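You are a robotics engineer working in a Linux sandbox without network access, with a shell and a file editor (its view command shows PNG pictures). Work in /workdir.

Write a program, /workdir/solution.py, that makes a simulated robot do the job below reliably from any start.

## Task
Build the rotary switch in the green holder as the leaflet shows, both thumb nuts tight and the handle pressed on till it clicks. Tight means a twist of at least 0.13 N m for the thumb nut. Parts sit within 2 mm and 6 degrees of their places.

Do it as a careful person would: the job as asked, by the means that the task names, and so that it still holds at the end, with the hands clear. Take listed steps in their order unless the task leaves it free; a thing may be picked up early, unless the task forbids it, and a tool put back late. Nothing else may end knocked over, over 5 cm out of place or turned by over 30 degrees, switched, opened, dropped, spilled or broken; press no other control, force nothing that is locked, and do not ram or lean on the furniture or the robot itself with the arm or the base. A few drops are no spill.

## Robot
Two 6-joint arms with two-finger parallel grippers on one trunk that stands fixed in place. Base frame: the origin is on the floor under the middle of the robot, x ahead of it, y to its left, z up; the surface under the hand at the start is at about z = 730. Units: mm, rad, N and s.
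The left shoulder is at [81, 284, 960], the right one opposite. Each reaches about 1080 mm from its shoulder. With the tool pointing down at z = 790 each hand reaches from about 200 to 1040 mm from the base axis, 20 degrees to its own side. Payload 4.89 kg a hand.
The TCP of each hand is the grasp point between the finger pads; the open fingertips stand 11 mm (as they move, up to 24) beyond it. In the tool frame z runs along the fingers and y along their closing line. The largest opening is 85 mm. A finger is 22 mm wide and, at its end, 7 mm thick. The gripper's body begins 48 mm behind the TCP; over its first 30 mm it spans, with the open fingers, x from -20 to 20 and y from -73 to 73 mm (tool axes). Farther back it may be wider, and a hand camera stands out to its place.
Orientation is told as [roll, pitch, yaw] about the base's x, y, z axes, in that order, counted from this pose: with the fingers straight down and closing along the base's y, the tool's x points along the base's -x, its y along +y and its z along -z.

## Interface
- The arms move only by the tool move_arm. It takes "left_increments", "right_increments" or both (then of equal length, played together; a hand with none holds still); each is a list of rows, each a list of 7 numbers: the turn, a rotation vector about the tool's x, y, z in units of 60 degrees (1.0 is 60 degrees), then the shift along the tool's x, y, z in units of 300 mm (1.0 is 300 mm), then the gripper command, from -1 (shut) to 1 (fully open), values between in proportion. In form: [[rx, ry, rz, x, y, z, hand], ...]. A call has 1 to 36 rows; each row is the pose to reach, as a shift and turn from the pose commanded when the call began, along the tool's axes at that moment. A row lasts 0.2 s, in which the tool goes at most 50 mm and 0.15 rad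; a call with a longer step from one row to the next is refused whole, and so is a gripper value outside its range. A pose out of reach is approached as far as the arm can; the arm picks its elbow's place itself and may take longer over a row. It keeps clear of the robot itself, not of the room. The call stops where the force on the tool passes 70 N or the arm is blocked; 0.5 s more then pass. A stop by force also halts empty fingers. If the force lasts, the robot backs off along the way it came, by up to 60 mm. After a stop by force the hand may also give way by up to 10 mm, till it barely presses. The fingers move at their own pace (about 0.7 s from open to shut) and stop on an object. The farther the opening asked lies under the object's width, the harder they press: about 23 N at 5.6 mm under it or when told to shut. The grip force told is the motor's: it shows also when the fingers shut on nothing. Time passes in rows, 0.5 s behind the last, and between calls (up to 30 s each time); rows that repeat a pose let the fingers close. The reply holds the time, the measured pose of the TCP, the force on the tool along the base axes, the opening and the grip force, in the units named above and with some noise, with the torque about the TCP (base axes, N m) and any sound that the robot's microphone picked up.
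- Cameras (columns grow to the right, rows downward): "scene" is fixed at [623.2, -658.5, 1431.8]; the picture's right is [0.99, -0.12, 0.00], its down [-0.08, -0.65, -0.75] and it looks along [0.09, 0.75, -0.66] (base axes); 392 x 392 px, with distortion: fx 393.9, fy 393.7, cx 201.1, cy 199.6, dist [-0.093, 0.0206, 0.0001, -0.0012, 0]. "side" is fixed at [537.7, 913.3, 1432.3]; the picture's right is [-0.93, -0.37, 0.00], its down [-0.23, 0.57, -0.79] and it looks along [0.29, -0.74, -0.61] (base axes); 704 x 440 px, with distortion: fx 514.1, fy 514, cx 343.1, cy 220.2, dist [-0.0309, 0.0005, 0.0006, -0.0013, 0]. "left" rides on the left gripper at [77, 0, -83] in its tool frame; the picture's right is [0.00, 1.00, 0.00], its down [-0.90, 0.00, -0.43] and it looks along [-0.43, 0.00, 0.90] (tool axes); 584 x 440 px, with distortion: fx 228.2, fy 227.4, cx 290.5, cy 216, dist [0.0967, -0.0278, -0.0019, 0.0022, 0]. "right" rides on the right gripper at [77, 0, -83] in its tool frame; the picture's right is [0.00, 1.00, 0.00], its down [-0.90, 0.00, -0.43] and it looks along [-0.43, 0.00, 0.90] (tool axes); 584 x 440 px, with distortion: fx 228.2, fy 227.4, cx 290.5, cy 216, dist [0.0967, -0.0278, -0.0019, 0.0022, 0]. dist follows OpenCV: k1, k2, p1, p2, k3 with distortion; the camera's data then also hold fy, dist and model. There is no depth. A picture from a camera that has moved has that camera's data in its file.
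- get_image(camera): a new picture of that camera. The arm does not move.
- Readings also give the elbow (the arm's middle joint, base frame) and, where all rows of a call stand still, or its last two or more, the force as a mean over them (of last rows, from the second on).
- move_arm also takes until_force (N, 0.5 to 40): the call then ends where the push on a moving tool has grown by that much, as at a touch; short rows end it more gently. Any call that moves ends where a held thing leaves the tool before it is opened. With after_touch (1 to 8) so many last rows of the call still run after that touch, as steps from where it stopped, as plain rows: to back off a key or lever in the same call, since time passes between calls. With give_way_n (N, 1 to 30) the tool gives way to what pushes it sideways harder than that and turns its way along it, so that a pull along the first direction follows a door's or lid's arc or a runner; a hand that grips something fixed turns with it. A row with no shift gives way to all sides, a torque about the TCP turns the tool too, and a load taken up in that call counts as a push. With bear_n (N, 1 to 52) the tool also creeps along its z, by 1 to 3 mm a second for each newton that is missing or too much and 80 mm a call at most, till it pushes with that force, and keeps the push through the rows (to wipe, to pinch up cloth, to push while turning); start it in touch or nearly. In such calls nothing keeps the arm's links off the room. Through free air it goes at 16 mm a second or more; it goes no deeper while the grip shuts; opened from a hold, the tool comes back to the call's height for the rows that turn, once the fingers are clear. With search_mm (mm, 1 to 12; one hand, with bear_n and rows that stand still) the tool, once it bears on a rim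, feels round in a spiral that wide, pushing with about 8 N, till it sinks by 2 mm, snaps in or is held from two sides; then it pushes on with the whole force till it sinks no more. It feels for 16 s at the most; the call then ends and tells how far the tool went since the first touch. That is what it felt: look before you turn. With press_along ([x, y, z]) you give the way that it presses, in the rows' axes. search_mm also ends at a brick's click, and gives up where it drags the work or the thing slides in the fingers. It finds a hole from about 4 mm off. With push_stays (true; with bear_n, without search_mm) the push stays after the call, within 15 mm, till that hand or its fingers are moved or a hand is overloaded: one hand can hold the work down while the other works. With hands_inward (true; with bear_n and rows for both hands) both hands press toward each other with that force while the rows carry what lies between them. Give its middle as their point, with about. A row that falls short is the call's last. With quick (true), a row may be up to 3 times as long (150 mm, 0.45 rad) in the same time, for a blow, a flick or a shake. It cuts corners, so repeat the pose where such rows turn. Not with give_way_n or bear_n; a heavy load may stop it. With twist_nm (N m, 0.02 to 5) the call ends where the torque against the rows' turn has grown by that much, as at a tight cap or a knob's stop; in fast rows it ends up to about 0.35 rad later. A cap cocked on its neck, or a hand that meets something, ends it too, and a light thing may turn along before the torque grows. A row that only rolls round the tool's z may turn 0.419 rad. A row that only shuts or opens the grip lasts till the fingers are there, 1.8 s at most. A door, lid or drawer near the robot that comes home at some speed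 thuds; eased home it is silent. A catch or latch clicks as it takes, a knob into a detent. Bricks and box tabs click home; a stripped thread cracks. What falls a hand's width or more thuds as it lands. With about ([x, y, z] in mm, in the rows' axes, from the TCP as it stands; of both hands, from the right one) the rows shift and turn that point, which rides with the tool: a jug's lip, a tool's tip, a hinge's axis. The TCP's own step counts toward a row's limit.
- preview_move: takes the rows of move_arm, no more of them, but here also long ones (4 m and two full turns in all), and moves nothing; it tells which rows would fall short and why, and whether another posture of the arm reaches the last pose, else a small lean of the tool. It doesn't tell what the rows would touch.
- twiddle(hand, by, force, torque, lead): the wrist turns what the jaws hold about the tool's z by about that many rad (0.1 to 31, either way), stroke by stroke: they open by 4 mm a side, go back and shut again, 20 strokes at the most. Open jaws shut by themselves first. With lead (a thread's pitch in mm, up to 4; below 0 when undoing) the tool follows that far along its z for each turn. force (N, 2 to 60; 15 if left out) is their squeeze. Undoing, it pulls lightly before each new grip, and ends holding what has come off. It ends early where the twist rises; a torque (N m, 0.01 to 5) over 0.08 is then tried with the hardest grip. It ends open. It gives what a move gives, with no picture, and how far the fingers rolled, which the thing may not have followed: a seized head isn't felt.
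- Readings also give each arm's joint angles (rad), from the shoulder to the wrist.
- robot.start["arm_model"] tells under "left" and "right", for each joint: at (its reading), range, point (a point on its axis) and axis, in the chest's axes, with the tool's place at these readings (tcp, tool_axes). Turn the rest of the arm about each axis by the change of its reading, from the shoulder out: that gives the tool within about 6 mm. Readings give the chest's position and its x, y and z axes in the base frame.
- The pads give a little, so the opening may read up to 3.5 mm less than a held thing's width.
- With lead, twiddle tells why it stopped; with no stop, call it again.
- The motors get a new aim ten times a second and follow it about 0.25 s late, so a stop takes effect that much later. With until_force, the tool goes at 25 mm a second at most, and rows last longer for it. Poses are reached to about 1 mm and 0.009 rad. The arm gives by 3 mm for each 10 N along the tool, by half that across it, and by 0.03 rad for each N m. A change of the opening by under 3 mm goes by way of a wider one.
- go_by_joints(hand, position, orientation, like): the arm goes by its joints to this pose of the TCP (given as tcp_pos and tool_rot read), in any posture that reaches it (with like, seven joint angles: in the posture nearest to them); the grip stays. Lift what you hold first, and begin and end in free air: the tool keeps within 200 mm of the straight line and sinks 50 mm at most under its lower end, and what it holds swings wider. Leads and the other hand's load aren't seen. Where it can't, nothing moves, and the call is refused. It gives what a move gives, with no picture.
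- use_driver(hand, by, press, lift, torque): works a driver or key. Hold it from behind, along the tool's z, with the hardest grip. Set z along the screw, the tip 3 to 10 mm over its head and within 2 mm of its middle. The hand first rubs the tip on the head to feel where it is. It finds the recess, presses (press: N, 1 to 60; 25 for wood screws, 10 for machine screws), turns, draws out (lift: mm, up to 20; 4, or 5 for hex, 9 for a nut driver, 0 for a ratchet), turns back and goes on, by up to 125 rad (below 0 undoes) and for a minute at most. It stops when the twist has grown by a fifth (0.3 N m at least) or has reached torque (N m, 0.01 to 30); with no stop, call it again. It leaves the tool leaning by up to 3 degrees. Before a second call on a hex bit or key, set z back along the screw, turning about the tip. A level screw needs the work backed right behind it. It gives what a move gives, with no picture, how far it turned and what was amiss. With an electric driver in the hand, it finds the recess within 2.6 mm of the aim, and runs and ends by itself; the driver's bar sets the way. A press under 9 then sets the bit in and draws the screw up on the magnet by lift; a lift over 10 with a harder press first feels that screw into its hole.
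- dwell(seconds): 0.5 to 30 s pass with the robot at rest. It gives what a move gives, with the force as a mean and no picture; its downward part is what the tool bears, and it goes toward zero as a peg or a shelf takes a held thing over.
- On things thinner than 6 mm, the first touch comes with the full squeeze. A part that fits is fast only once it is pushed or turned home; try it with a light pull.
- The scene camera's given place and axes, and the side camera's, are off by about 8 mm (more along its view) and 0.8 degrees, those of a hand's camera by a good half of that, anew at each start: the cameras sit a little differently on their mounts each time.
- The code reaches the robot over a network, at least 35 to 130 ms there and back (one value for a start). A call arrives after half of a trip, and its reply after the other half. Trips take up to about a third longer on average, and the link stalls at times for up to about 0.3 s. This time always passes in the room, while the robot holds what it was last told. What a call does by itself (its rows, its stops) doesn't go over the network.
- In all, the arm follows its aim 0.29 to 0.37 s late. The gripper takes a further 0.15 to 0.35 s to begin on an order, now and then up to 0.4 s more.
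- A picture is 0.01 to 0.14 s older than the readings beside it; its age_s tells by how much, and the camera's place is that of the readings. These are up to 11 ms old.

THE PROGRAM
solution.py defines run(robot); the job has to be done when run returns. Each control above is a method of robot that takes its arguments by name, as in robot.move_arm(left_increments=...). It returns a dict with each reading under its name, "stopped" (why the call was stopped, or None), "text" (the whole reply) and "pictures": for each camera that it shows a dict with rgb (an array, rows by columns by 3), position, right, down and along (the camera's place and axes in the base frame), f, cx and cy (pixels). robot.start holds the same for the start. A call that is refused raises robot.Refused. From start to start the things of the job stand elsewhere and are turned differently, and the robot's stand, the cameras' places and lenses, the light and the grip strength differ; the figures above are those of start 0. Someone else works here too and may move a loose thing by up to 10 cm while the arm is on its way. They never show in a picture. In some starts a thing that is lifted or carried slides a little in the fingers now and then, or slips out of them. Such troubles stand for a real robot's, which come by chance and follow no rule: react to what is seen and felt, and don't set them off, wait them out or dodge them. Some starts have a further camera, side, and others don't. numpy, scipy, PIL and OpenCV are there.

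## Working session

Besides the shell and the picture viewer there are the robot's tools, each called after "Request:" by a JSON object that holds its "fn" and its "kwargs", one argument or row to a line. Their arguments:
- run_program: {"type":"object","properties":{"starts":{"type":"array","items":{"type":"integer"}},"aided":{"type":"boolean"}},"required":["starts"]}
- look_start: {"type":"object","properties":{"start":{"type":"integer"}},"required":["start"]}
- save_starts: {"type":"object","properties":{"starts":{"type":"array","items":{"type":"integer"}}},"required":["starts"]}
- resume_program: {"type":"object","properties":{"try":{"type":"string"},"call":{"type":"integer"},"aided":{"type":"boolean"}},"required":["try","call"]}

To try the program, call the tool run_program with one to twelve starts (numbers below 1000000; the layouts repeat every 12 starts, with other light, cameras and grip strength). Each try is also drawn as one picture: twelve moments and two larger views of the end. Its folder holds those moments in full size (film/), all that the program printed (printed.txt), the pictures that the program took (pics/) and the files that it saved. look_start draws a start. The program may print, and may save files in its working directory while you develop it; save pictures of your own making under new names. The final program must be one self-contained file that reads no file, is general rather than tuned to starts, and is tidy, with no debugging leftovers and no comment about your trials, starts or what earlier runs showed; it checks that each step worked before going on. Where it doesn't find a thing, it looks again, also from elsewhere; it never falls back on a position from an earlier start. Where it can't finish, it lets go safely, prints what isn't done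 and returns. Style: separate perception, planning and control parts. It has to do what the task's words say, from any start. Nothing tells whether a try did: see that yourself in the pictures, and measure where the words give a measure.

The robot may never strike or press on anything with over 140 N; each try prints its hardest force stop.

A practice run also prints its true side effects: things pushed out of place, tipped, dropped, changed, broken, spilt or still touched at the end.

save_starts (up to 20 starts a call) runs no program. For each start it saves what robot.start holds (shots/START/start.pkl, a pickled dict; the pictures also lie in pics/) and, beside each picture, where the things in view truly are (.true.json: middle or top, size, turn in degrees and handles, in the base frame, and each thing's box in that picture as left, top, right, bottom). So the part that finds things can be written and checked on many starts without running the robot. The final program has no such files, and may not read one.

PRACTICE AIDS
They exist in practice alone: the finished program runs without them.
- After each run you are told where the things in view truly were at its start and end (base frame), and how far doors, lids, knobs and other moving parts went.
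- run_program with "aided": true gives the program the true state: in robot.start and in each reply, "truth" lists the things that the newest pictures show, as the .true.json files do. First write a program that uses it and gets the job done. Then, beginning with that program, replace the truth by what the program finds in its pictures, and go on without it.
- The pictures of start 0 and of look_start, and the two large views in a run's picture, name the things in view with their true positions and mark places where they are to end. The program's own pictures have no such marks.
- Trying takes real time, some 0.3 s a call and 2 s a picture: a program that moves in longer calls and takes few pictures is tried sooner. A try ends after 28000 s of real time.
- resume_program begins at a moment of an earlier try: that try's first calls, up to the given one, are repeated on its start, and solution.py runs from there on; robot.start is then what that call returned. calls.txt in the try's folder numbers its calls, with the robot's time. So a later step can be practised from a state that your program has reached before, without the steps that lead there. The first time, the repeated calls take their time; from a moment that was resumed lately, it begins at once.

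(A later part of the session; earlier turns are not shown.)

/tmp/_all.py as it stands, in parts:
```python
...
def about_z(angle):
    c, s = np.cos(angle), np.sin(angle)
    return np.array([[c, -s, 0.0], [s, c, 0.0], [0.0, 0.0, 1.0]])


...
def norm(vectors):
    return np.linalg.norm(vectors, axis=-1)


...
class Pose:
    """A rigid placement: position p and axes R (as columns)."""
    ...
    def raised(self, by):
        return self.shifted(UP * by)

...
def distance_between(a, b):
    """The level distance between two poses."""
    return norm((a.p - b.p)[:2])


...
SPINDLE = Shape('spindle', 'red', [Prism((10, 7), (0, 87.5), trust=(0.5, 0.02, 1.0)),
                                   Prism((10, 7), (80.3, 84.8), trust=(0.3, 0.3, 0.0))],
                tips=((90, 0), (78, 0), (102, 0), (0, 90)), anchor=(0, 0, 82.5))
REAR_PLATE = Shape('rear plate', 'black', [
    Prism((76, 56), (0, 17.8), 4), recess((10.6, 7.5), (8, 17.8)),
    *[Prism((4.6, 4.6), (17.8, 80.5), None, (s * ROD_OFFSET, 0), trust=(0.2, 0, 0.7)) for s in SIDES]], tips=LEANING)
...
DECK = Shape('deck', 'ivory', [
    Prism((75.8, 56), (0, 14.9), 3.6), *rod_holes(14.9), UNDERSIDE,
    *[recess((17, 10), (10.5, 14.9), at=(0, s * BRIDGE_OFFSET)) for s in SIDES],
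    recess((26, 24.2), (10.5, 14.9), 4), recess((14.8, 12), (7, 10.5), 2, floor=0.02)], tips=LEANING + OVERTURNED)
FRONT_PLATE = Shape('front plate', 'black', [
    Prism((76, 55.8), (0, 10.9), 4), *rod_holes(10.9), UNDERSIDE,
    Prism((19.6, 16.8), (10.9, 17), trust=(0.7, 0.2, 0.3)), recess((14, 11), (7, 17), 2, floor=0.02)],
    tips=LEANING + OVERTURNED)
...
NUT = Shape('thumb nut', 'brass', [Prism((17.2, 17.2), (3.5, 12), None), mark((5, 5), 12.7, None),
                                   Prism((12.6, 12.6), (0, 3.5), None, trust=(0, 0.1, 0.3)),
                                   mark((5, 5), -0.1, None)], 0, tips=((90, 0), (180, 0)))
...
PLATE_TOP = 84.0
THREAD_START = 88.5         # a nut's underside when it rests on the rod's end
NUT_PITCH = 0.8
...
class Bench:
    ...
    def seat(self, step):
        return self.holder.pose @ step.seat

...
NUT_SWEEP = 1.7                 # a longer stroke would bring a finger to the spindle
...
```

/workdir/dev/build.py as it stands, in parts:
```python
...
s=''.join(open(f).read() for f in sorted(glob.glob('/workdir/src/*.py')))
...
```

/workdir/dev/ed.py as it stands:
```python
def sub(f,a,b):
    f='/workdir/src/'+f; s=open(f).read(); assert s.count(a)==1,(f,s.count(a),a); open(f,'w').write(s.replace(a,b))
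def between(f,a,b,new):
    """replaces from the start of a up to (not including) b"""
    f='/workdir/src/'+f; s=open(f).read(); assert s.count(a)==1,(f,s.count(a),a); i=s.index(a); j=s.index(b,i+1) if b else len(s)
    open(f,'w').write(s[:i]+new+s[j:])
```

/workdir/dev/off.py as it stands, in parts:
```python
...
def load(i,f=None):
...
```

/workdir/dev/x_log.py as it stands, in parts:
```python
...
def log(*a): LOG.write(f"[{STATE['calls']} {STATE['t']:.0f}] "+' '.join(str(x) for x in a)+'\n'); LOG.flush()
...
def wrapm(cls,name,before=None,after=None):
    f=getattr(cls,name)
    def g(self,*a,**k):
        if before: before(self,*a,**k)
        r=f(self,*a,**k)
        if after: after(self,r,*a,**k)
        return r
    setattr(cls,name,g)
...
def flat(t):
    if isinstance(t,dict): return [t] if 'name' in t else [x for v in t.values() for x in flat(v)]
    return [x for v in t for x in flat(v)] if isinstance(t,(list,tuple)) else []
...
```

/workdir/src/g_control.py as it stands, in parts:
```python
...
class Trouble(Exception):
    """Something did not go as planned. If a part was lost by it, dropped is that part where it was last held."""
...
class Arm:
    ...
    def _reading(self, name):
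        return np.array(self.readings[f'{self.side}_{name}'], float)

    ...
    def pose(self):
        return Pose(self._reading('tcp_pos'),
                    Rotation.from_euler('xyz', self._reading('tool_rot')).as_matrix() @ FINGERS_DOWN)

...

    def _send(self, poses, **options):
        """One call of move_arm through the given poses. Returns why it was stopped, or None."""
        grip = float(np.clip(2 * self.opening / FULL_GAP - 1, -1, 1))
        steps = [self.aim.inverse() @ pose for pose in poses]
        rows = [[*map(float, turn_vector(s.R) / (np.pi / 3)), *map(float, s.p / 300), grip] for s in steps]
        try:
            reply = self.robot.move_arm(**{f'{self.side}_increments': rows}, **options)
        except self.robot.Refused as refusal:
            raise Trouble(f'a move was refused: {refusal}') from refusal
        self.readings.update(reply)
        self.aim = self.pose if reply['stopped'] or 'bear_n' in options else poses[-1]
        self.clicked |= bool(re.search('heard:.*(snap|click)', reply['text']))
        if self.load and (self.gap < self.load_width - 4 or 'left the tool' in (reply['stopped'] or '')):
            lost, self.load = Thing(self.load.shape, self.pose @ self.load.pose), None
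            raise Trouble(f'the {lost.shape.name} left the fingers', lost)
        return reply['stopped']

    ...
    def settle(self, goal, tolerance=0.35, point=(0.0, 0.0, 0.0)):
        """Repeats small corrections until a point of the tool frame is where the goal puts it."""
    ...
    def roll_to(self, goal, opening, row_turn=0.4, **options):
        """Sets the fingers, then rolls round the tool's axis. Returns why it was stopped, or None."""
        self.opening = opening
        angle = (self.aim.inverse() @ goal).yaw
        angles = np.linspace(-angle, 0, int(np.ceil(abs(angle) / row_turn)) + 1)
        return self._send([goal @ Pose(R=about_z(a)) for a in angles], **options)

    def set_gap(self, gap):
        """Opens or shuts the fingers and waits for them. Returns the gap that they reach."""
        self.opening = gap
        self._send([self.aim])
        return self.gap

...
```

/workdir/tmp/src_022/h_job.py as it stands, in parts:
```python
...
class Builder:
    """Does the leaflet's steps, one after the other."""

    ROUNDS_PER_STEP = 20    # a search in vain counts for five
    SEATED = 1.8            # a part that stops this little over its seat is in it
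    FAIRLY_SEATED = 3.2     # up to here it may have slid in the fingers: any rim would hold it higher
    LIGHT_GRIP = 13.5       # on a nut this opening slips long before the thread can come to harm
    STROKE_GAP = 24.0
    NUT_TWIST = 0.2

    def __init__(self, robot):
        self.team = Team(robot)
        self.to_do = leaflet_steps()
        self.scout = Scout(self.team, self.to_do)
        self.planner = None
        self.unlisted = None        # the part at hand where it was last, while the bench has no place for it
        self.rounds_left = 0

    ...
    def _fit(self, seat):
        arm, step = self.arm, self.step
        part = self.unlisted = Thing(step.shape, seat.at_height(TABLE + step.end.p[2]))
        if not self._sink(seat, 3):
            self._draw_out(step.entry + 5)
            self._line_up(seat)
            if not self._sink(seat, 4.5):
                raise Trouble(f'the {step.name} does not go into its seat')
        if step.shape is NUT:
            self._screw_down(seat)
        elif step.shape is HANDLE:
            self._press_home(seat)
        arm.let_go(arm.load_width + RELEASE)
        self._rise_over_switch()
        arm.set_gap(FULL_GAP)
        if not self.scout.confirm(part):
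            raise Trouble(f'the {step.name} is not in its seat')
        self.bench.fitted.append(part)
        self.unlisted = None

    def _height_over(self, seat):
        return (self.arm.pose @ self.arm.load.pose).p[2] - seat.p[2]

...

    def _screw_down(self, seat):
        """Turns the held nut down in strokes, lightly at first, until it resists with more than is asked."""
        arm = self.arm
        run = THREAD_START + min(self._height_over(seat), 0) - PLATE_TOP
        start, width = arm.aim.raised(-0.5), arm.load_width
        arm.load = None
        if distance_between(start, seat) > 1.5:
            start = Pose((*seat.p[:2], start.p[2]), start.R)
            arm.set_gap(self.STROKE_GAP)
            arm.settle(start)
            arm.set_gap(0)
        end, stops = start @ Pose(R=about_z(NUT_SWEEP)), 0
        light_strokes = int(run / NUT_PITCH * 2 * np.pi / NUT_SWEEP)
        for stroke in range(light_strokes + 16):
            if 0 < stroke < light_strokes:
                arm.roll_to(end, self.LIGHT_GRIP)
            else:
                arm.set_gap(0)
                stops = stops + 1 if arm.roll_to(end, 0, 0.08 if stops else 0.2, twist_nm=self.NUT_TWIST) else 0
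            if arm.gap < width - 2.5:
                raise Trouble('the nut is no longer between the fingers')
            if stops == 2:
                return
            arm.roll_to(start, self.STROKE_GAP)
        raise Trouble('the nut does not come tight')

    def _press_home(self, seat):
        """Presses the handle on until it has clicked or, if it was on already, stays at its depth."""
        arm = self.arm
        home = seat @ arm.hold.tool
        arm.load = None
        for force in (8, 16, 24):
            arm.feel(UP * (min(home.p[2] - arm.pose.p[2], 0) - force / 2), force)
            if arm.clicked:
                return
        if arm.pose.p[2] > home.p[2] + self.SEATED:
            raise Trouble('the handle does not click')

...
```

Request:
{"fn": "run_program", "kwargs": {
  "starts": [6010,6006,6001,6005],
  "aided": true
}}

```text
start 6010: the program ran to its end; ended at 1028 s after 505 calls; force stops 0; side effects: none; picture: runs/024_start6010/film.png
truly, at the start (base frame, mm): rear plate middle [681.0, 119.0, 771.0], turned 95.0 degrees; flat spindle middle [955.0, -180.0, 778.0], turned -90.0 degrees; contact deck middle [728.0, -17.0, 737.0], turned -95.0 degrees; red cam middle [670.0, -121.0, 735.0], turned 67.0 degrees; contact bridge middle [699.0, -306.0, 735.0], turned 59.0 degrees; contact bridge middle [600.0, -148.0, 735.0], turned 2.0 degrees; contact deck middle [868.0, 117.0, 737.0], turned -135.0 degrees; yellow cam middle [940.0, -118.0, 735.0], turned 151.0 degrees; contact bridge middle [955.0, -273.0, 735.0], turned 53.0 degrees; contact bridge middle [985.0, -122.0, 735.0], turned 40.0 degrees; contact deck middle [828.0, 308.0, 737.0], turned -129.0 degrees; blue cam middle [865.0, -177.0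, 735.0], turned -15.0 degrees; contact bridge middle [843.0, -430.0, 735.0], turned 177.0 degrees; contact bridge middle [866.0, -278.0, 735.0], turned -118.0 degrees; front plate middle [968.0, 79.0, 738.0], turned -78.0 degrees; marking plate middle [719.0, 210.0, 734.0], turned 37.0 degrees
truly, at the end (base frame, mm): rear plate middle [840.0, -45.0, 781.0], turned 90.0 degrees; flat spindle middle [840.0, -45.0, 789.0], turned -90.0 degrees; contact deck middle [839.0, -45.0, 765.0], turned -91.0 degrees; red cam middle [670.0, -121.0, 735.0], turned 67.0 degrees; contact bridge middle [699.0, -306.0, 735.0], turned 59.0 degrees; contact bridge middle [600.0, -148.0, 735.0], turned 2.0 degrees; contact deck middle [840.0, -46.0, 795.0], turned 90.0 degrees; yellow cam middle [940.0, -118.0, 735.0], turned 151.0 degrees; contact bridge middle [955.0, -273.0, 735.0], turned 53.0 degrees; contact bridge middle [985.0, -122.0, 735.0], turned 40.0 degrees; contact deck middle [839.0, -45.0, 780.0], turned 89.0 degrees; blue cam middle [865.0, -177.0, 735.0], turned -15.0 degrees; contact bridge middle [843.0, -430.0, 735.0], turned 177.0 degrees; contact bridge middle [866.0, -278.0, 735.0], turned -118.0 degrees; front plate middle [840.0, -45.0, 811.0], turned 90.0 degrees; marking plate middle [719.0, 210.0, 734.0], turned 37.0 degrees

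start 6006: the program ran to its end; ended at 980 s after 468 calls; force stops 0; side effects: none; picture: runs/024_start6006/film.png
truly, at the start (base frame, mm): rear plate middle [613.0, -81.0, 771.0], turned 60.0 degrees; flat spindle middle [755.0, -80.0, 778.0], turned -90.0 degrees; contact deck middle [491.0, 236.0, 737.0], turned 12.0 degrees; red cam middle [543.0, -32.0, 735.0], turned -179.0 degrees; contact bridge middle [712.0, 153.0, 735.0], turned 75.0 degrees; contact bridge middle [706.0, 183.0, 735.0], turned 8.0 degrees; contact deck middle [606.0, 332.0, 737.0], turned -80.0 degrees; yellow cam middle [378.0, -48.0, 735.0], turned 61.0 degrees; contact bridge middle [905.0, -179.0, 735.0], turned -95.0 degrees; contact bridge middle [780.0, 17.0, 735.0], turned 36.0 degrees; contact deck middle [751.0, 398.0, 737.0], turned -10.0 degrees; blue cam middle [611.0, 184.0, 735.0], turned -7.0 degrees; contact bridge middle [736.0, -142.0, 735.0], turned -171.0 degrees; contact bridge middle [800.0, -181.0, 735.0], turned -64.0 degrees; front plate middle [428.0, 136.0, 738.0], turned 30.0 degrees; marking plate middle [719.0, 261.0, 734.0], turned 92.0 degrees
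truly, at the end (base frame, mm): rear plate middle [640.0, 55.0, 781.0], turned 90.0 degrees; flat spindle middle [640.0, 55.0, 789.0], turned -90.0 degrees; contact deck middle [639.0, 56.0, 795.0], turned -90.0 degrees; red cam middle [543.0, -32.0, 735.0], turned -179.0 degrees; contact bridge middle [712.0, 153.0, 735.0], turned 75.0 degrees; contact bridge middle [706.0, 183.0, 735.0], turned 8.0 degrees; contact deck middle [640.0, 55.0, 780.0], turned -90.0 degrees; yellow cam middle [378.0, -48.0, 735.0], turned 61.0 degrees; contact bridge middle [780.0, 17.0, 735.0], turned 36.0 degrees; contact deck middle [640.0, 55.0, 765.0], turned -90.0 degrees; blue cam middle [611.0, 184.0, 735.0], turned -7.0 degrees; contact bridge middle [736.0, -142.0, 735.0], turned -171.0 degrees; contact bridge middle [800.0, -181.0, 735.0], turned -64.0 degrees; front plate middle [639.0, 56.0, 811.0], turned -90.0 degrees; marking plate middle [719.0, 261.0, 734.0], turned 92.0 degrees; thumb nut middle [640.0, 86.0, 820.0], turned 96.0 degrees

start 6001: the program ran to its end; ended at 1962 s after 763 calls; force stops 0; side effects: none; picture: runs/024_start6001/film.png
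truly, at the start (base frame, mm): rear plate middle [757.0, 225.0, 771.0], turned 14.0 degrees; flat spindle middle [905.0, -80.0, 778.0], turned -90.0 degrees; contact deck middle [623.0, 342.0, 737.0], turned -94.0 degrees; red cam middle [743.0, -198.0, 735.0], turned 49.0 degrees; contact bridge middle [701.0, -63.0, 735.0], turned -177.0 degrees; contact bridge middle [753.0, -311.0, 735.0], turned 129.0 degrees; contact deck middle [725.0, 413.0, 737.0], turned -145.0 degrees; yellow cam middle [598.0, -95.0, 735.0], turned 2.0 degrees; contact bridge middle [657.0, 25.0, 735.0], turned -159.0 degrees; contact bridge middle [818.0, -196.0, 735.0], turned -47.0 degrees; contact deck middle [889.0, 379.0, 737.0], turned -171.0 degrees; blue cam middle [883.0, -30.0, 735.0], turned 18.0 degrees; contact bridge middle [729.0, -147.0, 735.0], turned 74.0 degrees; contact bridge middle [897.0, -218.0, 735.0], turned 160.0 degrees; front plate middle [888.0, 172.0, 738.0], turned 91.0 degrees; marking plate middle [820.0, -79.0, 734.0], turned 82.0 degrees
truly, at the end (base frame, mm): rear plate middle [790.0, 55.0, 781.0], turned -91.0 degrees; flat spindle middle [790.0, 55.0, 789.0], turned -91.0 degrees; contact deck middle [790.0, 54.0, 795.0], turned 89.0 degrees; red cam middle [743.0, -198.0, 735.0], turned 49.0 degrees; contact bridge middle [701.0, -63.0, 735.0], turned -177.0 degrees; contact bridge middle [753.0, -311.0, 735.0], turned 129.0 degrees; contact deck middle [790.0, 54.0, 780.0], turned 89.0 degrees; yellow cam middle [598.0, -95.0, 735.0], turned 2.0 degrees; contact bridge middle [657.0, 25.0, 735.0], turned -159.0 degrees; contact bridge middle [818.0, -196.0, 735.0], turned -47.0 degrees; contact deck middle [790.0, 55.0, 765.0], turned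 89.0 degrees; blue cam middle [883.0, -30.0, 735.0], turned 18.0 degrees; contact bridge middle [729.0, -147.0, 735.0], turned 74.0 degrees; contact bridge middle [897.0, -218.0, 735.0], turned 160.0 degrees; front plate middle [790.0, 54.0, 811.0], turned 89.0 degrees; marking plate middle [823.0, -96.0, 734.0], turned 77.0 degrees
thumb nut 2: the thumb nut left the fingers
thumb nut 2: the fingers met something beside the thumb nut

start 6005: the program ran to its end; ended at 1038 s after 513 calls; force stops 0; side effects: none; picture: runs/024_start6005/film.png
truly, at the start (base frame, mm): rear plate middle [636.0, -32.0, 771.0], turned -46.0 degrees; flat spindle middle [855.0, -130.0, 778.0], turned -90.0 degrees; contact deck middle [620.0, 97.0, 737.0], turned 4.0 degrees; red cam middle [858.0, -67.0, 735.0], turned 66.0 degrees; contact bridge middle [722.0, -317.0, 735.0], turned -166.0 degrees; contact bridge middle [708.0, -427.0, 735.0], turned 100.0 degrees; contact deck middle [805.0, 187.0, 737.0], turned 67.0 degrees; yellow cam middle [748.0, -150.0, 735.0], turned 18.0 degrees; contact bridge middle [726.0, -240.0, 735.0], turned 71.0 degrees; contact bridge middle [506.0, -214.0, 735.0], turned -103.0 degrees; contact deck middle [858.0, 356.0, 737.0], turned -148.0 degrees; blue cam middle [848.0, 34.0, 735.0], turned 77.0 degrees; contact bridge middle [656.0, -161.0, 735.0], turned 26.0 degrees; contact bridge middle [682.0, -126.0, 735.0], turned 167.0 degrees; front plate middle [580.0, 378.0, 738.0], turned -79.0 degrees; marking plate middle [624.0, 247.0, 734.0], turned -28.0 degrees
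truly, at the end (base frame, mm): rear plate middle [740.0, 5.0, 781.0], turned 90.0 degrees; flat spindle middle [740.0, 5.0, 789.0], turned -91.0 degrees; contact deck middle [741.0, 5.0, 795.0], turned -91.0 degrees; red cam middle [858.0, -67.0, 735.0], turned 66.0 degrees; contact bridge middle [722.0, -317.0, 735.0], turned -166.0 degrees; contact bridge middle [708.0, -427.0, 735.0], turned 100.0 degrees; contact deck middle [740.0, 5.0, 765.0], turned -91.0 degrees; yellow cam middle [748.0, -150.0, 735.0], turned 18.0 degrees; contact bridge middle [726.0, -240.0, 735.0], turned 71.0 degrees; contact bridge middle [506.0, -214.0, 735.0], turned -103.0 degrees; contact deck middle [740.0, 5.0, 780.0], turned 89.0 degrees; blue cam middle [848.0, 34.0, 735.0], turned 77.0 degrees; contact bridge middle [656.0, -161.0, 735.0], turned 26.0 degrees; contact bridge middle [682.0, -126.0, 735.0], turned 167.0 degrees; front plate middle [740.0, 5.0, 811.0], turned -91.0 degrees; marking plate middle [624.0, 247.0, 734.0], turned -28.0 degrees
```

```bash
cd /workdir/runs; grep -h " NUT \|fingers rolled" 024_start6010/log.txt | cut -c1-230
```

```text
[201 481]  NUT light hand 1.7 T -0.01 -0.01 grip 20.4 gap 17.1 []  None
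[203 485]  NUT light hand 1.7 T 0.0 0.0 grip 10.5 gap 16.7 []  None
[233 555]  NUT light hand 1.7 T 0.02 0.02 grip 11.2 gap 16.9 []  None
[235 560]  NUT light hand 1.7 T -0.04 -0.04 grip 11.2 gap 16.8 []  None
[238 566]  NUT run hand 1.0 T 0.02 -0.02 grip 20.9 gap 16.7 []  None
[241 573]  NUT run hand 1.0 T 0.05 -0.03 grip 20.5 gap 17.6 []  None
[244 580]  NUT run hand 1.0 T -0.02 -0.04 grip 21.0 gap 18.2 []  None
[247 586]  NUT run hand 1.0 T 0.01 0.0 grip 20.5 gap 17.2 []  None
[250 593]  NUT run hand 1.0 T -0.01 0.0 grip 21.3 gap 16.7 []  None
[253 600]  NUT run hand 1.0 T 0.0 -0.03 grip 20.3 gap 17.5 []  None
[256 606]  NUT run hand 1.0 T 0.01 -0.03 grip 20.5 gap 18.0 []  None
[259 613]  NUT run hand 1.0 T 0.03 0.01 grip 20.8 gap 17.3 []  None
[262 620]  NUT run hand 1.0 T 0.03 -0.01 grip 21.4 gap 16.8 []  None
[265 627]  NUT run hand 1.0 T 0.1 0.06 grip 21.0 gap 16.6 []  None
[268 634]  NUT run hand 1.0 T 0.11 0.02 grip 20.9 gap 17.8 []  None
[271 641]  NUT run hand 1.0 T 0.08 0.03 grip 21.2 gap 18.3 []  None
[274 648]  NUT run hand 1.0 T 0.11 0.04 grip 20.5 gap 17.9 []  None
[277 654]  NUT run hand 1.0 T 0.09 0.02 grip 20.7 gap 18.0 []  None
[280 661]  NUT run hand 1.0 T 0.11 0.01 grip 21.1 gap 18.1 []  None
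[283 668]  NUT run hand 1.0 T 0.09 0.02 grip 20.9 gap 18.1 []  None
[286 676]  NUT plain 0.4 0.04 hand 0.4 T 0.04 0.01 grip 21.7 gap 17.6 []  None
[289 684]  NUT plain 0.4 0.04 hand 0.4 T 0.03 0.04 grip 20.3 gap 18.3 []  None
[292 690]  NUT plain 1.6 0.4 hand 1.6 T 0.2 0.06 grip 21.0 gap 17.3 []  None
[295 697]  NUT plain 1.6 0.4 hand 1.6 T 0.18 0.08 grip 20.8 gap 17.1 []  None
[298 704]  NUT plain 1.6 0.4 hand 1.6 T 0.15 0.07 grip 20.7 gap 17.3 []  None
[317 744]  NUT light hand 1.7 T 0.01 0.01 grip 20.4 gap 17.0 []  None
[319 749]  NUT light hand 1.7 T -0.02 -0.02 grip 10.4 gap 16.8 []  None
[353 835]  NUT light hand 1.7 T 0.02 0.02 grip 11.1 gap 16.7 []  None
[355 840]  NUT light hand 1.7 T -0.01 -0.01 grip 10.9 gap 17.0 []  None
[358 847]  NUT mine hand 1.7 T -0.01 -0.02 grip 20.6 gap 16.9 []  None
[361 856]  NUT mine hand 1.69 T -0.01 -0.02 grip 20.9 gap 16.6 []  None
[364 865]  NUT mine hand 1.7 T 0.02 0.01 grip 20.7 gap 16.7 []  None
[367 872]  NUT mine hand 1.7 T 0.06 0.04 grip 20.3 gap 16.8 []  None
[370 881]  NUT mine hand 0.87 T -0.07 0.03 grip 20.3 gap 16.9 [] stopped in row 7 (right hand): None
[373 887]  NUT mine hand 0.13 T -0.14 -0.04 grip 20.4 gap 16.4 [] stopped in row 5 (right hand): None
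[376 893]  NUT plain 0.1 0.05 hand 0.09 T 0.05 -0.01 grip 20.9 gap 16.7 []  None
[377 896]    23, 1.571, -1.901] | right_elbow: [421.1, -292.6, 1145.7] | chest position: [-0.1, 0.2, 960.0] | chest axes: [[1.0, 0.0, 0.0], [0.0, 1.0, 0.0], [0.0, 0.0, 1.0]] | fingers rolled: 0.157 | strokes: 2 | stopped: the twis
[377 896]  NUT twiddle 0.13 hand 0.19 T 0.01 0.01 grip 0.1 gap 27.1 [] the twist at the wrist rose to None
[380 913]  NUT plain 0.1 0.05 hand 0.09 T -0.04 -0.02 grip 20.7 gap 17.3 []  None
[381 916]    23, 1.569, -1.883] | right_elbow: [420.1, -294.8, 1145.4] | chest position: [-0.1, 0.2, 960.0] | chest axes: [[1.0, 0.0, 0.0], [0.0, 1.0, 0.0], [0.0, 0.0, 1.0]] | fingers rolled: 0.157 | strokes: 2 | stopped: the twis
[381 916]  NUT twiddle 0.16 hand 0.21 T 0.01 0.01 grip 0.1 gap 27.5 [] the twist at the wrist rose to None
[384 933]  NUT plain 0.1 0.05 hand 0.1 T -0.01 -0.04 grip 20.2 gap 17.2 []  None
[385 936]    force: 0.0 | right_joint angles: [0.326, 1.117, 0.0, 0.609, 1.726, 1.567, -0.829] | right_elbow: [418.3, -289.2, 1147.5] | chest position: [-0.1, 0.2, 960.0] | chest axes: [[1.0, 0.0, 0.0], [0.0, 1.0, 0.0], [0.0, 0.0,
[385 936]  NUT twiddle 0.2 hand 1.26 T -0.02 -0.02 grip 0.0 gap 26.8 []  None
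[388 959]  NUT plain 0.1 0.05 hand 0.1 T 0.0 -0.03 grip 20.8 gap 17.2 []  None
[389 963]    _force: 0.0 | right_joint angles: [0.326, 1.124, 0.0, 0.593, 1.71, 1.569, -0.897] | right_elbow: [419.9, -291.1, 1143.6] | chest position: [-0.1, 0.2, 960.0] | chest axes: [[1.0, 0.0, 0.0], [0.0, 1.0, 0.0], [0.0, 0.0,
[389 963]  NUT twiddle 0.25 hand 1.2 T 0.01 0.01 grip 0.0 gap 27.6 []  None
[392 975]  NUT plain 0.1 0.05 hand 0.1 T 0.01 -0.01 grip 20.7 gap 17.1 []  None
[395 982]  NUT plain 1.0 0.2 hand 1.0 T 0.12 0.03 grip 20.8 gap 16.4 []  None
[398 988]  NUT plain 1.0 0.2 hand 1.0 T 0.05 0.01 grip 20.7 gap 16.3 []  None
[401 995]  NUT plain 1.0 0.2 hand 1.0 T 0.06 0.03 grip 20.9 gap 16.4 []  None
[404 1002]  NUT plain 1.0 0.2 hand 1.0 T 0.1 0.02 grip 20.5 gap 16.6 []  None
[407 1009]  NUT plain 1.0 0.2 hand 1.01 T 0.09 0.06 grip 21.0 gap 16.5 []  None
```

```bash
cd /workdir/runs; python - <<'EOF'
import pickle,glob
for f in sorted(glob.glob('024_start6006/v/*nut*.pkl')):
    d=pickle.load(open(f,'rb'))
    print(f,[(x['name']) for x in d['truth'] or []], [x for x in d['truth'] if 'nut' in x['name']])
EOF
for s in 6006 6001 6005; do echo == $s; grep -h " NUT " 024_start$s/log.txt | grep -v light | cut -c1-200 | sed -e 's/^\[[0-9 ]*\]  NUT//' -e 's/stopped in row//' -e 's/hand//' -e 's/\[\]//' -e 's/None//' -e 's/grip.*gap//' | awk '{printf "%s;", $0} END {print ""}' | tr -s ' '; done
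```

```text
024_start6006/v/039_thumbnut1_look_at.pkl ['rear plate', 'flat spindle', 'contact deck', 'red cam', 'contact bridge', 'contact bridge', 'contact deck', 'yellow cam', 'contact bridge', 'contact bridge', 'contact deck', 'blue cam', 'contact bridge', 'contact bridge', 'front plate', 'marking plate'] []
024_start6006/v/040_thumbnut1_confirm.pkl ['rear plate', 'flat spindle', 'contact deck', 'red cam', 'contact bridge', 'contact bridge', 'contact deck', 'yellow cam', 'contact bridge', 'contact deck', 'blue cam', 'contact bridge', 'contact bridge', 'front plate', 'marking plate', 'thumb nut'] [{'name': 'thumb nut', 'centre': [561.0, 122.0, 736.0], 'size': [18.0, 18.0, 13.0], 'yaw': 158.0, 'tilt': 0, 'foot_top_z': [730.0, 743.0]}]
024_start6006/v/041_thumbnut2_look_at.pkl ['rear plate', 'flat spindle', 'contact deck', 'red cam', 'contact bridge', 'contact bridge', 'contact deck', 'yellow cam', 'contact bridge', 'contact deck', 'blue cam', 'contact bridge', 'contact bridge', 'front plate', 'marking plate', 'thumb nut'] [{'name': 'thumb nut', 'centre': [561.0, 122.0, 736.0], 'size': [18.0, 18.0, 13.0], 'yaw': 158.0, 'tilt': 0, 'foot_top_z': [730.0, 743.0]}]
024_start6006/v/042_thumbnut2_confirm.pkl ['rear plate', 'flat spindle', 'contact deck', 'red cam', 'contact bridge', 'contact bridge', 'contact deck', 'yellow cam', 'contact bridge', 'contact deck', 'blue cam', 'contact bridge', 'contact bridge', 'front plate', 'marking plate', 'thumb nut'] [{'name': 'thumb nut', 'centre': [640.0, 86.0, 820.0], 'size': [18.0, 18.0, 13.0], 'yaw': 96.0, 'tilt': 0, 'foot_top_z': [814.0, 827.0]}]
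== 6006
 run 1.0 T 0.0 0.02 16.7 {'centre': [561.0, 122.0, 736.0], 'yaw': 158.0, 'tilt': 0, 'foot_top_z': [730.0, 743.0]}; run 1.0 T 0.05 -0.02 17.7 {'centre': [561.0, 122.0, 736.0], 'yaw': 158.0, 'tilt': 0, 'foot_top_z': [730.0, 743.0]}; run 1.0 T 0.04 0.03 18.0 {'centre': [561.0, 122.0, 736.0], 'yaw': 158.0, 'tilt': 0, 'foot_top_z': [730.0, 743.0]}; run 1.0 T 0.0 0.01 16.9 {'centre': [561.0, 122.0, 736.0], 'yaw': 158.0, 'tilt': 0, 'foot_top_z': [730.0, 743.0]}; run 1.0 T 0.01 0.02 17.6 {'centre': [561.0, 122.0, 736.0], 'yaw': 158.0, 'tilt': 0, 'foot_top_z': [730.0, 743.0]}; run 1.0 T 0.02 -0.02 18.0 {'centre': [561.0, 122.0, 736.0], 'yaw': 158.0, 'tilt': 0, 'foot_top_z': [730.0, 743.0]}; run 1.0 T 0.05 0.04 17.9 {'centre': [561.0, 122.0, 736.0], 'yaw': 158.0, 'tilt': 0, 'foot_top_z': [730.0, 743.0]}; run 1.0 T 0.02 -0.03 16.7 {'centre': [561.0, 122.0, 736.0], 'yaw': 158.0, 'tilt': 0, 'foot_top_z': [730.0, 743.0]}; run 1.0 T 0.06 -0.05 16.5 {'centre': [561.0, 122.0, 736.0], 'yaw': 158.0, 'tilt': 0, 'foot_top_z': [730.0, 743.0]}; run 1.0 T 0.13 0.07 17.0 {'centre': [561.0, 122.0, 736.0], 'yaw': 158.0, 'tilt': 0, 'foot_top_z': [730.0, 743.0]}; run 1.0 T 0.21 0.09 17.2 {'centre': [561.0, 122.0, 736.0], 'yaw': 158.0, 'tilt': 0, 'foot_top_z': [730.0, 743.0]}; run 0.99 T 0.25 0.08 17.2 {'centre': [561.0, 122.0, 736.0], 'yaw': 158.0, 'tilt': 0, 'foot_top_z': [730.0, 743.0]}; run 1.0 T 0.21 0.07 17.4 {'centre': [561.0, 122.0, 736.0], 'yaw': 158.0, 'tilt': 0, 'foot_top_z': [730.0, 743.0]}; run 0.99 T 0.25 0.12 17.3 {'centre': [561.0, 122.0, 736.0], 'yaw': 158.0, 'tilt': 0, 'foot_top_z': [730.0, 743.0]}; run 1.0 T 0.27 0.09 17.2 {'centre': [561.0, 122.0, 736.0], 'yaw': 158.0, 'tilt': 0, 'foot_top_z': [730.0, 743.0]}; run 0.99 T 0.26 0.08 17.1 {'centre': [561.0, 122.0, 736.0], 'yaw':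 158.0, 'tilt': 0, 'foot_top_z': [730.0, 743.0]}; plain 0.4 0.04 0.4 T 0.15 0.12 17.6 ; plain 0.4 0.04 0.4 T 0.13 0.1 17.6 ; plain 1.6 0.4 1.6 T -0.02 -0.05 17.3 {'centre': [561.0, 122.0, 736.0], 'yaw': 158.0, 'tilt': 0, 'foot_top_z': [730.0, 743.0]}; plain 1.6 0.4 1.6 T -0.05 0.0 17.1 {'centre': [561.0, 122.0, 736.0], 'yaw': 158.0, 'tilt': 0, 'foot_top_z': [730.0, 743.0]}; plain 1.6 0.4 1.6 T -0.03 -0.04 17.0 {'centre': [561.0, 122.0, 736.0], 'yaw': 158.0, 'tilt': 0, 'foot_top_z': [730.0, 743.0]}; mine 1.69 T 0.0 0.0 16.8 {'centre': [640.0, 86.0, 821.0], 'yaw': 62.0, 'tilt': 0, 'foot_top_z': [815.0, 828.0]}; mine 1.7 T 0.03 -0.01 16.8 {'centre': [640.0, 86.0, 821.0], 'yaw': -28.0, 'tilt': 0, 'foot_top_z': [814.0, 827.0]}; mine 1.7 T 0.0 -0.03 17.0 {'centre': [640.0, 86.0, 821.0], 'yaw': -118.0, 'tilt': 0, 'foot_top_z': [814.0, 827.0]}; mine 1.7 T 0.05 0.06 16.8 {'centre': [640.0, 86.0, 820.0], 'yaw': 153.0, 'tilt': 0, 'foot_top_z': [814.0, 827.0]}; mine 0.91 T -0.08 -0.03 16.8 7 (left hand): {'centre': [640.0, 86.0, 820.0], 'yaw': 109.0, 'tilt': 0, 'foot_top_z': [814.0, 827.0]}; mine 0.18 T -0.07 -0.02 16.3 6 (left hand): {'centre': [640.0, 86.0, 820.0], 'yaw': 106.0, 'tilt': 0, 'foot_top_z': [814.0, 827.0]}; plain 0.1 0.05 0.1 T -0.02 -0.05 17.0 {'centre': [640.0, 86.0, 820.0], 'yaw': 106.0, 'tilt': 0, 'foot_top_z': [814.0, 827.0]}; twiddle 0.13 0.26 T -0.01 -0.01 26.6 the twist at the wrist rose to {'centre': [640.0, 86.0, 820.0], 'yaw': 102.0, 'tilt': 0, 'foot_top_z': [814.0, 827.0]}; plain 0.1 0.05 0.1 T -0.02 0.0 17.3 {'centre': [640.0, 86.0, 820.0], 'yaw': 102.0, 'tilt': 0, 'foot_top_z': [814.0, 827.0]}; twiddle 0.16 0.34 T -0.01 -0.01 26.7 the twist at the wrist rose to {'centre': [640.0, 86.0, 820.0], 'yaw': 98.0, 'tilt': 0, 'foot_top_z': [814.0, 827.0]}; plain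 0.1 0.05 0.1 T 0.01 0.0 17.6 {'centre': [640.0, 86.0, 820.0], 'yaw': 98.0, 'tilt': 0, 'foot_top_z': [814.0, 827.0]}; twiddle 0.2 0.38 T 0.0 0.0 27.6 the twist at the wrist rose to {'centre': [640.0, 86.0, 820.0], 'yaw': 97.0, 'tilt': 0, 'foot_top_z': [814.0, 827.0]}; plain 0.1 0.05 0.1 T 0.04 0.01 17.5 {'centre': [640.0, 86.0, 820.0], 'yaw': 97.0, 'tilt': 0, 'foot_top_z': [814.0, 827.0]}; twiddle 0.25 1.28 T 0.01 0.01 27.4 {'centre': [640.0, 86.0, 820.0], 'yaw': 96.0, 'tilt': 0, 'foot_top_z': [814.0, 827.0]}; plain 0.1 0.05 0.09 T 0.08 0.05 17.8 {'centre': [640.0, 86.0, 820.0], 'yaw': 96.0, 'tilt': 0, 'foot_top_z': [814.0, 827.0]}; plain 1.0 0.2 1.0 T 0.02 -0.05 17.2 {'centre': [640.0, 86.0, 820.0], 'yaw': 96.0, 'tilt': 0, 'foot_top_z': [814.0, 827.0]}; plain 1.0 0.2 1.0 T -0.01 -0.05 17.3 {'centre': [640.0, 86.0, 820.0], 'yaw': 96.0, 'tilt': 0, 'foot_top_z': [814.0, 827.0]}; plain 1.0 0.2 1.0 T 0.01 -0.06 17.3 {'centre': [640.0, 86.0, 820.0], 'yaw': 96.0, 'tilt': 0, 'foot_top_z': [814.0, 827.0]}; plain 1.0 0.2 1.0 T 0.03 -0.05 17.0 {'centre': [640.0, 86.0, 820.0], 'yaw': 96.0, 'tilt': 0, 'foot_top_z': [814.0, 827.0]}; plain 1.0 0.2 0.99 T -0.01 -0.02 17.5 {'centre': [640.0, 86.0, 820.0], 'yaw': 96.0, 'tilt': 0, 'foot_top_z': [814.0, 827.0]};
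== 6001
 run 0.99 T 0.05 0.03 17.1 ; run 1.0 T 0.02 -0.03 17.9 ; run 1.0 T 0.01 -0.03 17.6 ; run 1.0 T 0.01 -0.05 16.7 ; run 1.0 T 0.04 -0.02 17.9 ; run 1.0 T 0.15 0.09 17.8 ; run 1.0 T 0.34 0.15 17.6 ; run 1.0 T 0.16 0.1 16.8 ; run 0.99 T 0.22 0.19 16.1 ; run 0.99 T 0.19 0.11 16.7 ; run 0.99 T 0.21 0.11 16.7 ; run 0.99 T 0.15 0.12 16.5 ; run 1.0 T 0.16 0.13 17.0 ; run 1.0 T 0.16 0.07 17.1 ; run 0.99 T 0.12 0.06 16.6 ; run 1.0 T 0.12 0.06 16.9 ; plain 0.4 0.04 0.39 T 0.38 0.21 17.3 ; plain 0.4 0.04 0.39 T 0.44 0.22 17.1 ; plain 1.6 0.4 1.6 T 0.16 0.06 17.5 ; plain 1.6 0.4 1.6 T 0.12 -0.01 17.7 ; plain 1.6 0.4 1.6 T 0.12 0.03 17.6 ; mine 1.7 T 0.03 -0.01 17.1 ; mine 1.7 T 0.02 -0.02 17.6 ; mine 1.7 T 0.0 0.0 18.1 ; mine 1.25 T -0.11 -0.03 17.5 9 (left hand): ; mine 0.27 T -0.24 -0.08 16.4 7 (left hand): ; plain 0.1 0.05 0.09 T 0.09 0.06 17.5 ; twiddle 0.13 0.22 T -0.04 -0.04 26.8 the twist at the wrist rose to ; plain 0.1 0.05 0.1 T 0.04 0.02 17.2 ; twiddle 0.16 0.26 T 0.01 0.01 26.7 the twist at the wrist rose to ; plain 0.1 0.05 0.1 T 0.09 0.03 17.6 ; twiddle 0.2 0.31 T 0.03 0.03 26.8 the twist at the wrist rose to ; plain 0.1 0.05 0.1 T 0.13 0.07 17.5 ; twiddle 0.25 0.42 T -0.03 -0.03 27.5 the twist at the wrist rose to ; plain 0.1 0.05 0.1 T 0.25 0.07 18.1 ; plain 1.0 0.2 0.99 T 0.47 0.19 17.2 ; plain 1.0 0.2 0.99 T 0.4 0.16 16.8 ; plain 1.0 0.2 0.99 T 0.36 0.13 16.8 ; plain 1.0 0.2 1.0 T 0.31 0.13 16.8 ; plain 1.0 0.2 0.99 T 0.29 0.21 16.8 ;
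== 6005
 run 1.0 T 0.03 -0.04 16.9 ; run 1.0 T 0.0 0.0 17.4 ; run 1.0 T 0.02 0.0 18.2 ; run 1.0 T 0.03 0.02 16.2 ; run 1.0 T -0.02 -0.04 17.5 ; run 1.0 T 0.07 0.04 17.8 ; run 1.0 T 0.31 0.15 17.4 ; run 1.0 T 0.14 0.14 17.7 ; run 1.0 T 0.1 0.13 17.9 ; run 1.0 T 0.19 0.13 18.0 ; run 1.0 T 0.17 0.09 17.7 ; run 1.0 T 0.12 0.08 17.8 ; run 0.99 T 0.12 0.05 17.8 ; run 1.0 T 0.17 0.06 18.2 ; run 0.99 T 0.16 0.11 18.3 ; run 1.0 T 0.18 0.15 18.3 ; plain 0.4 0.04 0.39 T 0.01 0.01 17.3 ; plain 0.4 0.04 0.4 T -0.03 -0.06 17.4 ; plain 1.6 0.4 1.59 T 0.33 0.22 17.9 ; plain 1.6 0.4 1.59 T 0.32 0.16 17.7 ; plain 1.6 0.4 1.6 T 0.35 0.15 17.5 ; mine 1.7 T 0.03 0.0 16.7 ; mine 1.7 T 0.01 -0.03 17.4 ; mine 1.69 T 0.0 -0.02 17.4 ; mine 1.51 T -0.17 -0.06 17.7 10 (right hand) ; mine 0.35 T -0.2 -0.02 16.5 7 (right hand): ; plain 0.1 0.05 0.09 T 0.07 0.03 18.1 ; twiddle 0.13 0.02 T -0.03 -0.03 27.3 the twist at the wrist rose to ; plain 0.1 0.05 0.1 T 0.07 0.06 17.4 ; twiddle 0.16 0.28 T 0.01 0.01 26.8 the twist at the wrist rose to ; plain 0.1 0.05 0.1 T 0.05 0.05 17.3 ; twiddle 0.2 0.37 T -0.04 -0.04 26.7 the twist at the wrist rose to ; plain 0.1 0.05 0.09 T 0.13 0.05 18.0 ; twiddle 0.25 0.55 T -0.02 -0.02 26.7 the twist at the wrist rose to ; plain 0.1 0.05 0.1 T 0.31 0.1 17.4 ; plain 1.0 0.2 0.99 T 0.43 0.19 17.0 ; plain 1.0 0.2 1.0 T 0.11 0.04 16.9 ; plain 1.0 0.2 1.0 T 0.06 0.0 17.0 ; plain 1.0 0.2 1.0 T 0.05 -0.01 16.6 ; plain 1.0 0.2 1.0 T 0.03 -0.01 16.7 ;
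```

```bash
cd /workdir/dev; grep -h "fingers rolled" ../runs/024_start6006/log.txt | sed -e 's/.*fingers rolled/fingers rolled/' ; cat > t_ed.py <<'EOF'
from ed import *
sub('g_control.py','''    def set_gap(self, gap):
''','''    def twiddle(self, angle, torque):
        """Gives a nut one stroke and ends open. Returns whether it resisted with the torque."""
        reply = self._call(self.robot.twiddle, hand=self.side, by=angle, torque=torque, lead=NUT_PITCH)
        self.aim, self.opening = self.pose, self.gap
        if reply['stopped'] and 'twist' not in reply['stopped']:
            raise Trouble(f'the nut could not be turned: {reply["stopped"]}')
        return 'torque asked' in (reply['stopped'] or '')

    def set_gap(self, gap):
''')
between('g_control.py','        try:\n            reply = self.robot.move_arm','        self.aim = self.pose if reply','''        reply = self._call(self.robot.move_arm, **{f'{self.side}_increments': rows}, **options)
''')
sub('g_control.py','''    def _send(self, poses, **options):
''','''    def _call(self, control, **arguments):
        try:
            reply = control(**arguments)
        except self.robot.Refused as refusal:
            raise Trouble(f'a move was refused: {refusal}') from refusal
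        self.readings.update(reply)
        return reply

    def _send(self, poses, **options):
''')
sub('h_job.py','''    NUT_TWIST = 0.2
''','''    TIGHT = 0.145           # N m that a nut has to resist with
    SNUG = 0.22             # N m that it is then given, as far as the grip holds
''')
sub('h_job.py','''            self._screw_down(seat)
''','''            self._tighten(self._run_down(seat))
''')
between('h_job.py','    def _screw_down(','    def _press_home(','''    def _run_down(self, seat):
        """Turns the held nut most of the way down in light strokes. Returns the pose at which a stroke begins."""
        arm = self.arm
        run = THREAD_START + min(self._height_over(seat), 0) - PLATE_TOP
        start, width = arm.aim.raised(-0.5), arm.load_width
        arm.load = None
        if distance_between(start, seat) > 1.5:
            start = Pose((*seat.p[:2], start.p[2]), start.R)
            arm.set_gap(self.STROKE_GAP)
            arm.settle(start)
            arm.set_gap(0)
        end = start @ Pose(R=about_z(NUT_SWEEP))
        for stroke in range(int(run / NUT_PITCH * 2 * np.pi / NUT_SWEEP)):
            if stroke:
                arm.roll_to(end, self.LIGHT_GRIP)
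            else:
                arm.roll_to(end, 0, 0.2, twist_nm=self.SNUG)
            if arm.gap < width - 2.5:
                raise Trouble('the nut is no longer between the fingers')
            arm.roll_to(start, self.STROKE_GAP)
        return start

    def _tighten(self, start):
        """Turns the nut on until it is tight, and then some more."""
        arm = self.arm
        for _ in range(20):
            tight = arm.twiddle(NUT_SWEEP - 0.2, self.TIGHT)
            arm.roll_to(start, self.STROKE_GAP)
            if tight:
                arm.twiddle(NUT_SWEEP - 0.2, self.SNUG)
                return
        raise Trouble('the nut does not come tight')

''')
EOF
python t_ed.py; cat >> x_log.py <<'EOF'
def _tw(s,r,angle,torque):
    STATE['t']=s.readings['time']; STATE['calls']+=1; t=s.readings['text']
    log('  TWIDDLE',torque,r,s.pose.p,'roll',s._reading('joint angles')[-1],'gap',s.gap,t[t.find('fingers rolled'):].replace('\n',' | '),re.findall('heard:.*',t))
wrapm(Arm,'twiddle',after=_tw)
EOF
cat > x_nut.py <<'EOF'
def _short(s,r): s.to_do[:]=[st for st in s.to_do if st.shape in (REAR_PLATE,SPINDLE,DECK,FRONT_PLATE,NUT)]
wrapm(Scout,'get_bearings',after=_short)
def note(arm,tag):
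    rep=arm.robot.get_image(camera=arm.side); L=[t for t in flat(rep.get('truth')) if 'nut' in t['name'] and norm(np.array(t['centre'])[:2]-arm.pose.p[:2])<5]
    log(' NUT',tag,[t['yaw'] for t in L],arm._reading('torque')[2],arm._reading('finger_force'))
wrapm(Arm,'twiddle',after=lambda s,r,a,t:note(s,f'tw {t} {r}'))
def _more(s,r,start):
    arm=s.arm
    for t in (.13,.16):
        arm.roll_to(start,24); arm.twiddle(1.5,t)
    for k in range(2):
        arm.roll_to(start,24); arm.set_gap(0); arm.roll_to(start@Pose(R=about_z(1.2)),0,.2); note(arm,'plain')
wrapm(Builder,'_tighten',after=_more)
EOF
python build.py x_log x_nut
```

```text
fingers rolled: 0.157 | strokes: 2 | stopped: the twist at the wrist rose to the torque asked for
fingers rolled: 0.157 | strokes: 2 | stopped: the twist at the wrist rose to the torque asked for
fingers rolled: 0.314 | strokes: 2 | stopped: the twist at the wrist rose to the torque asked for
fingers rolled: 1.204 | strokes: 2
2459 lines
```

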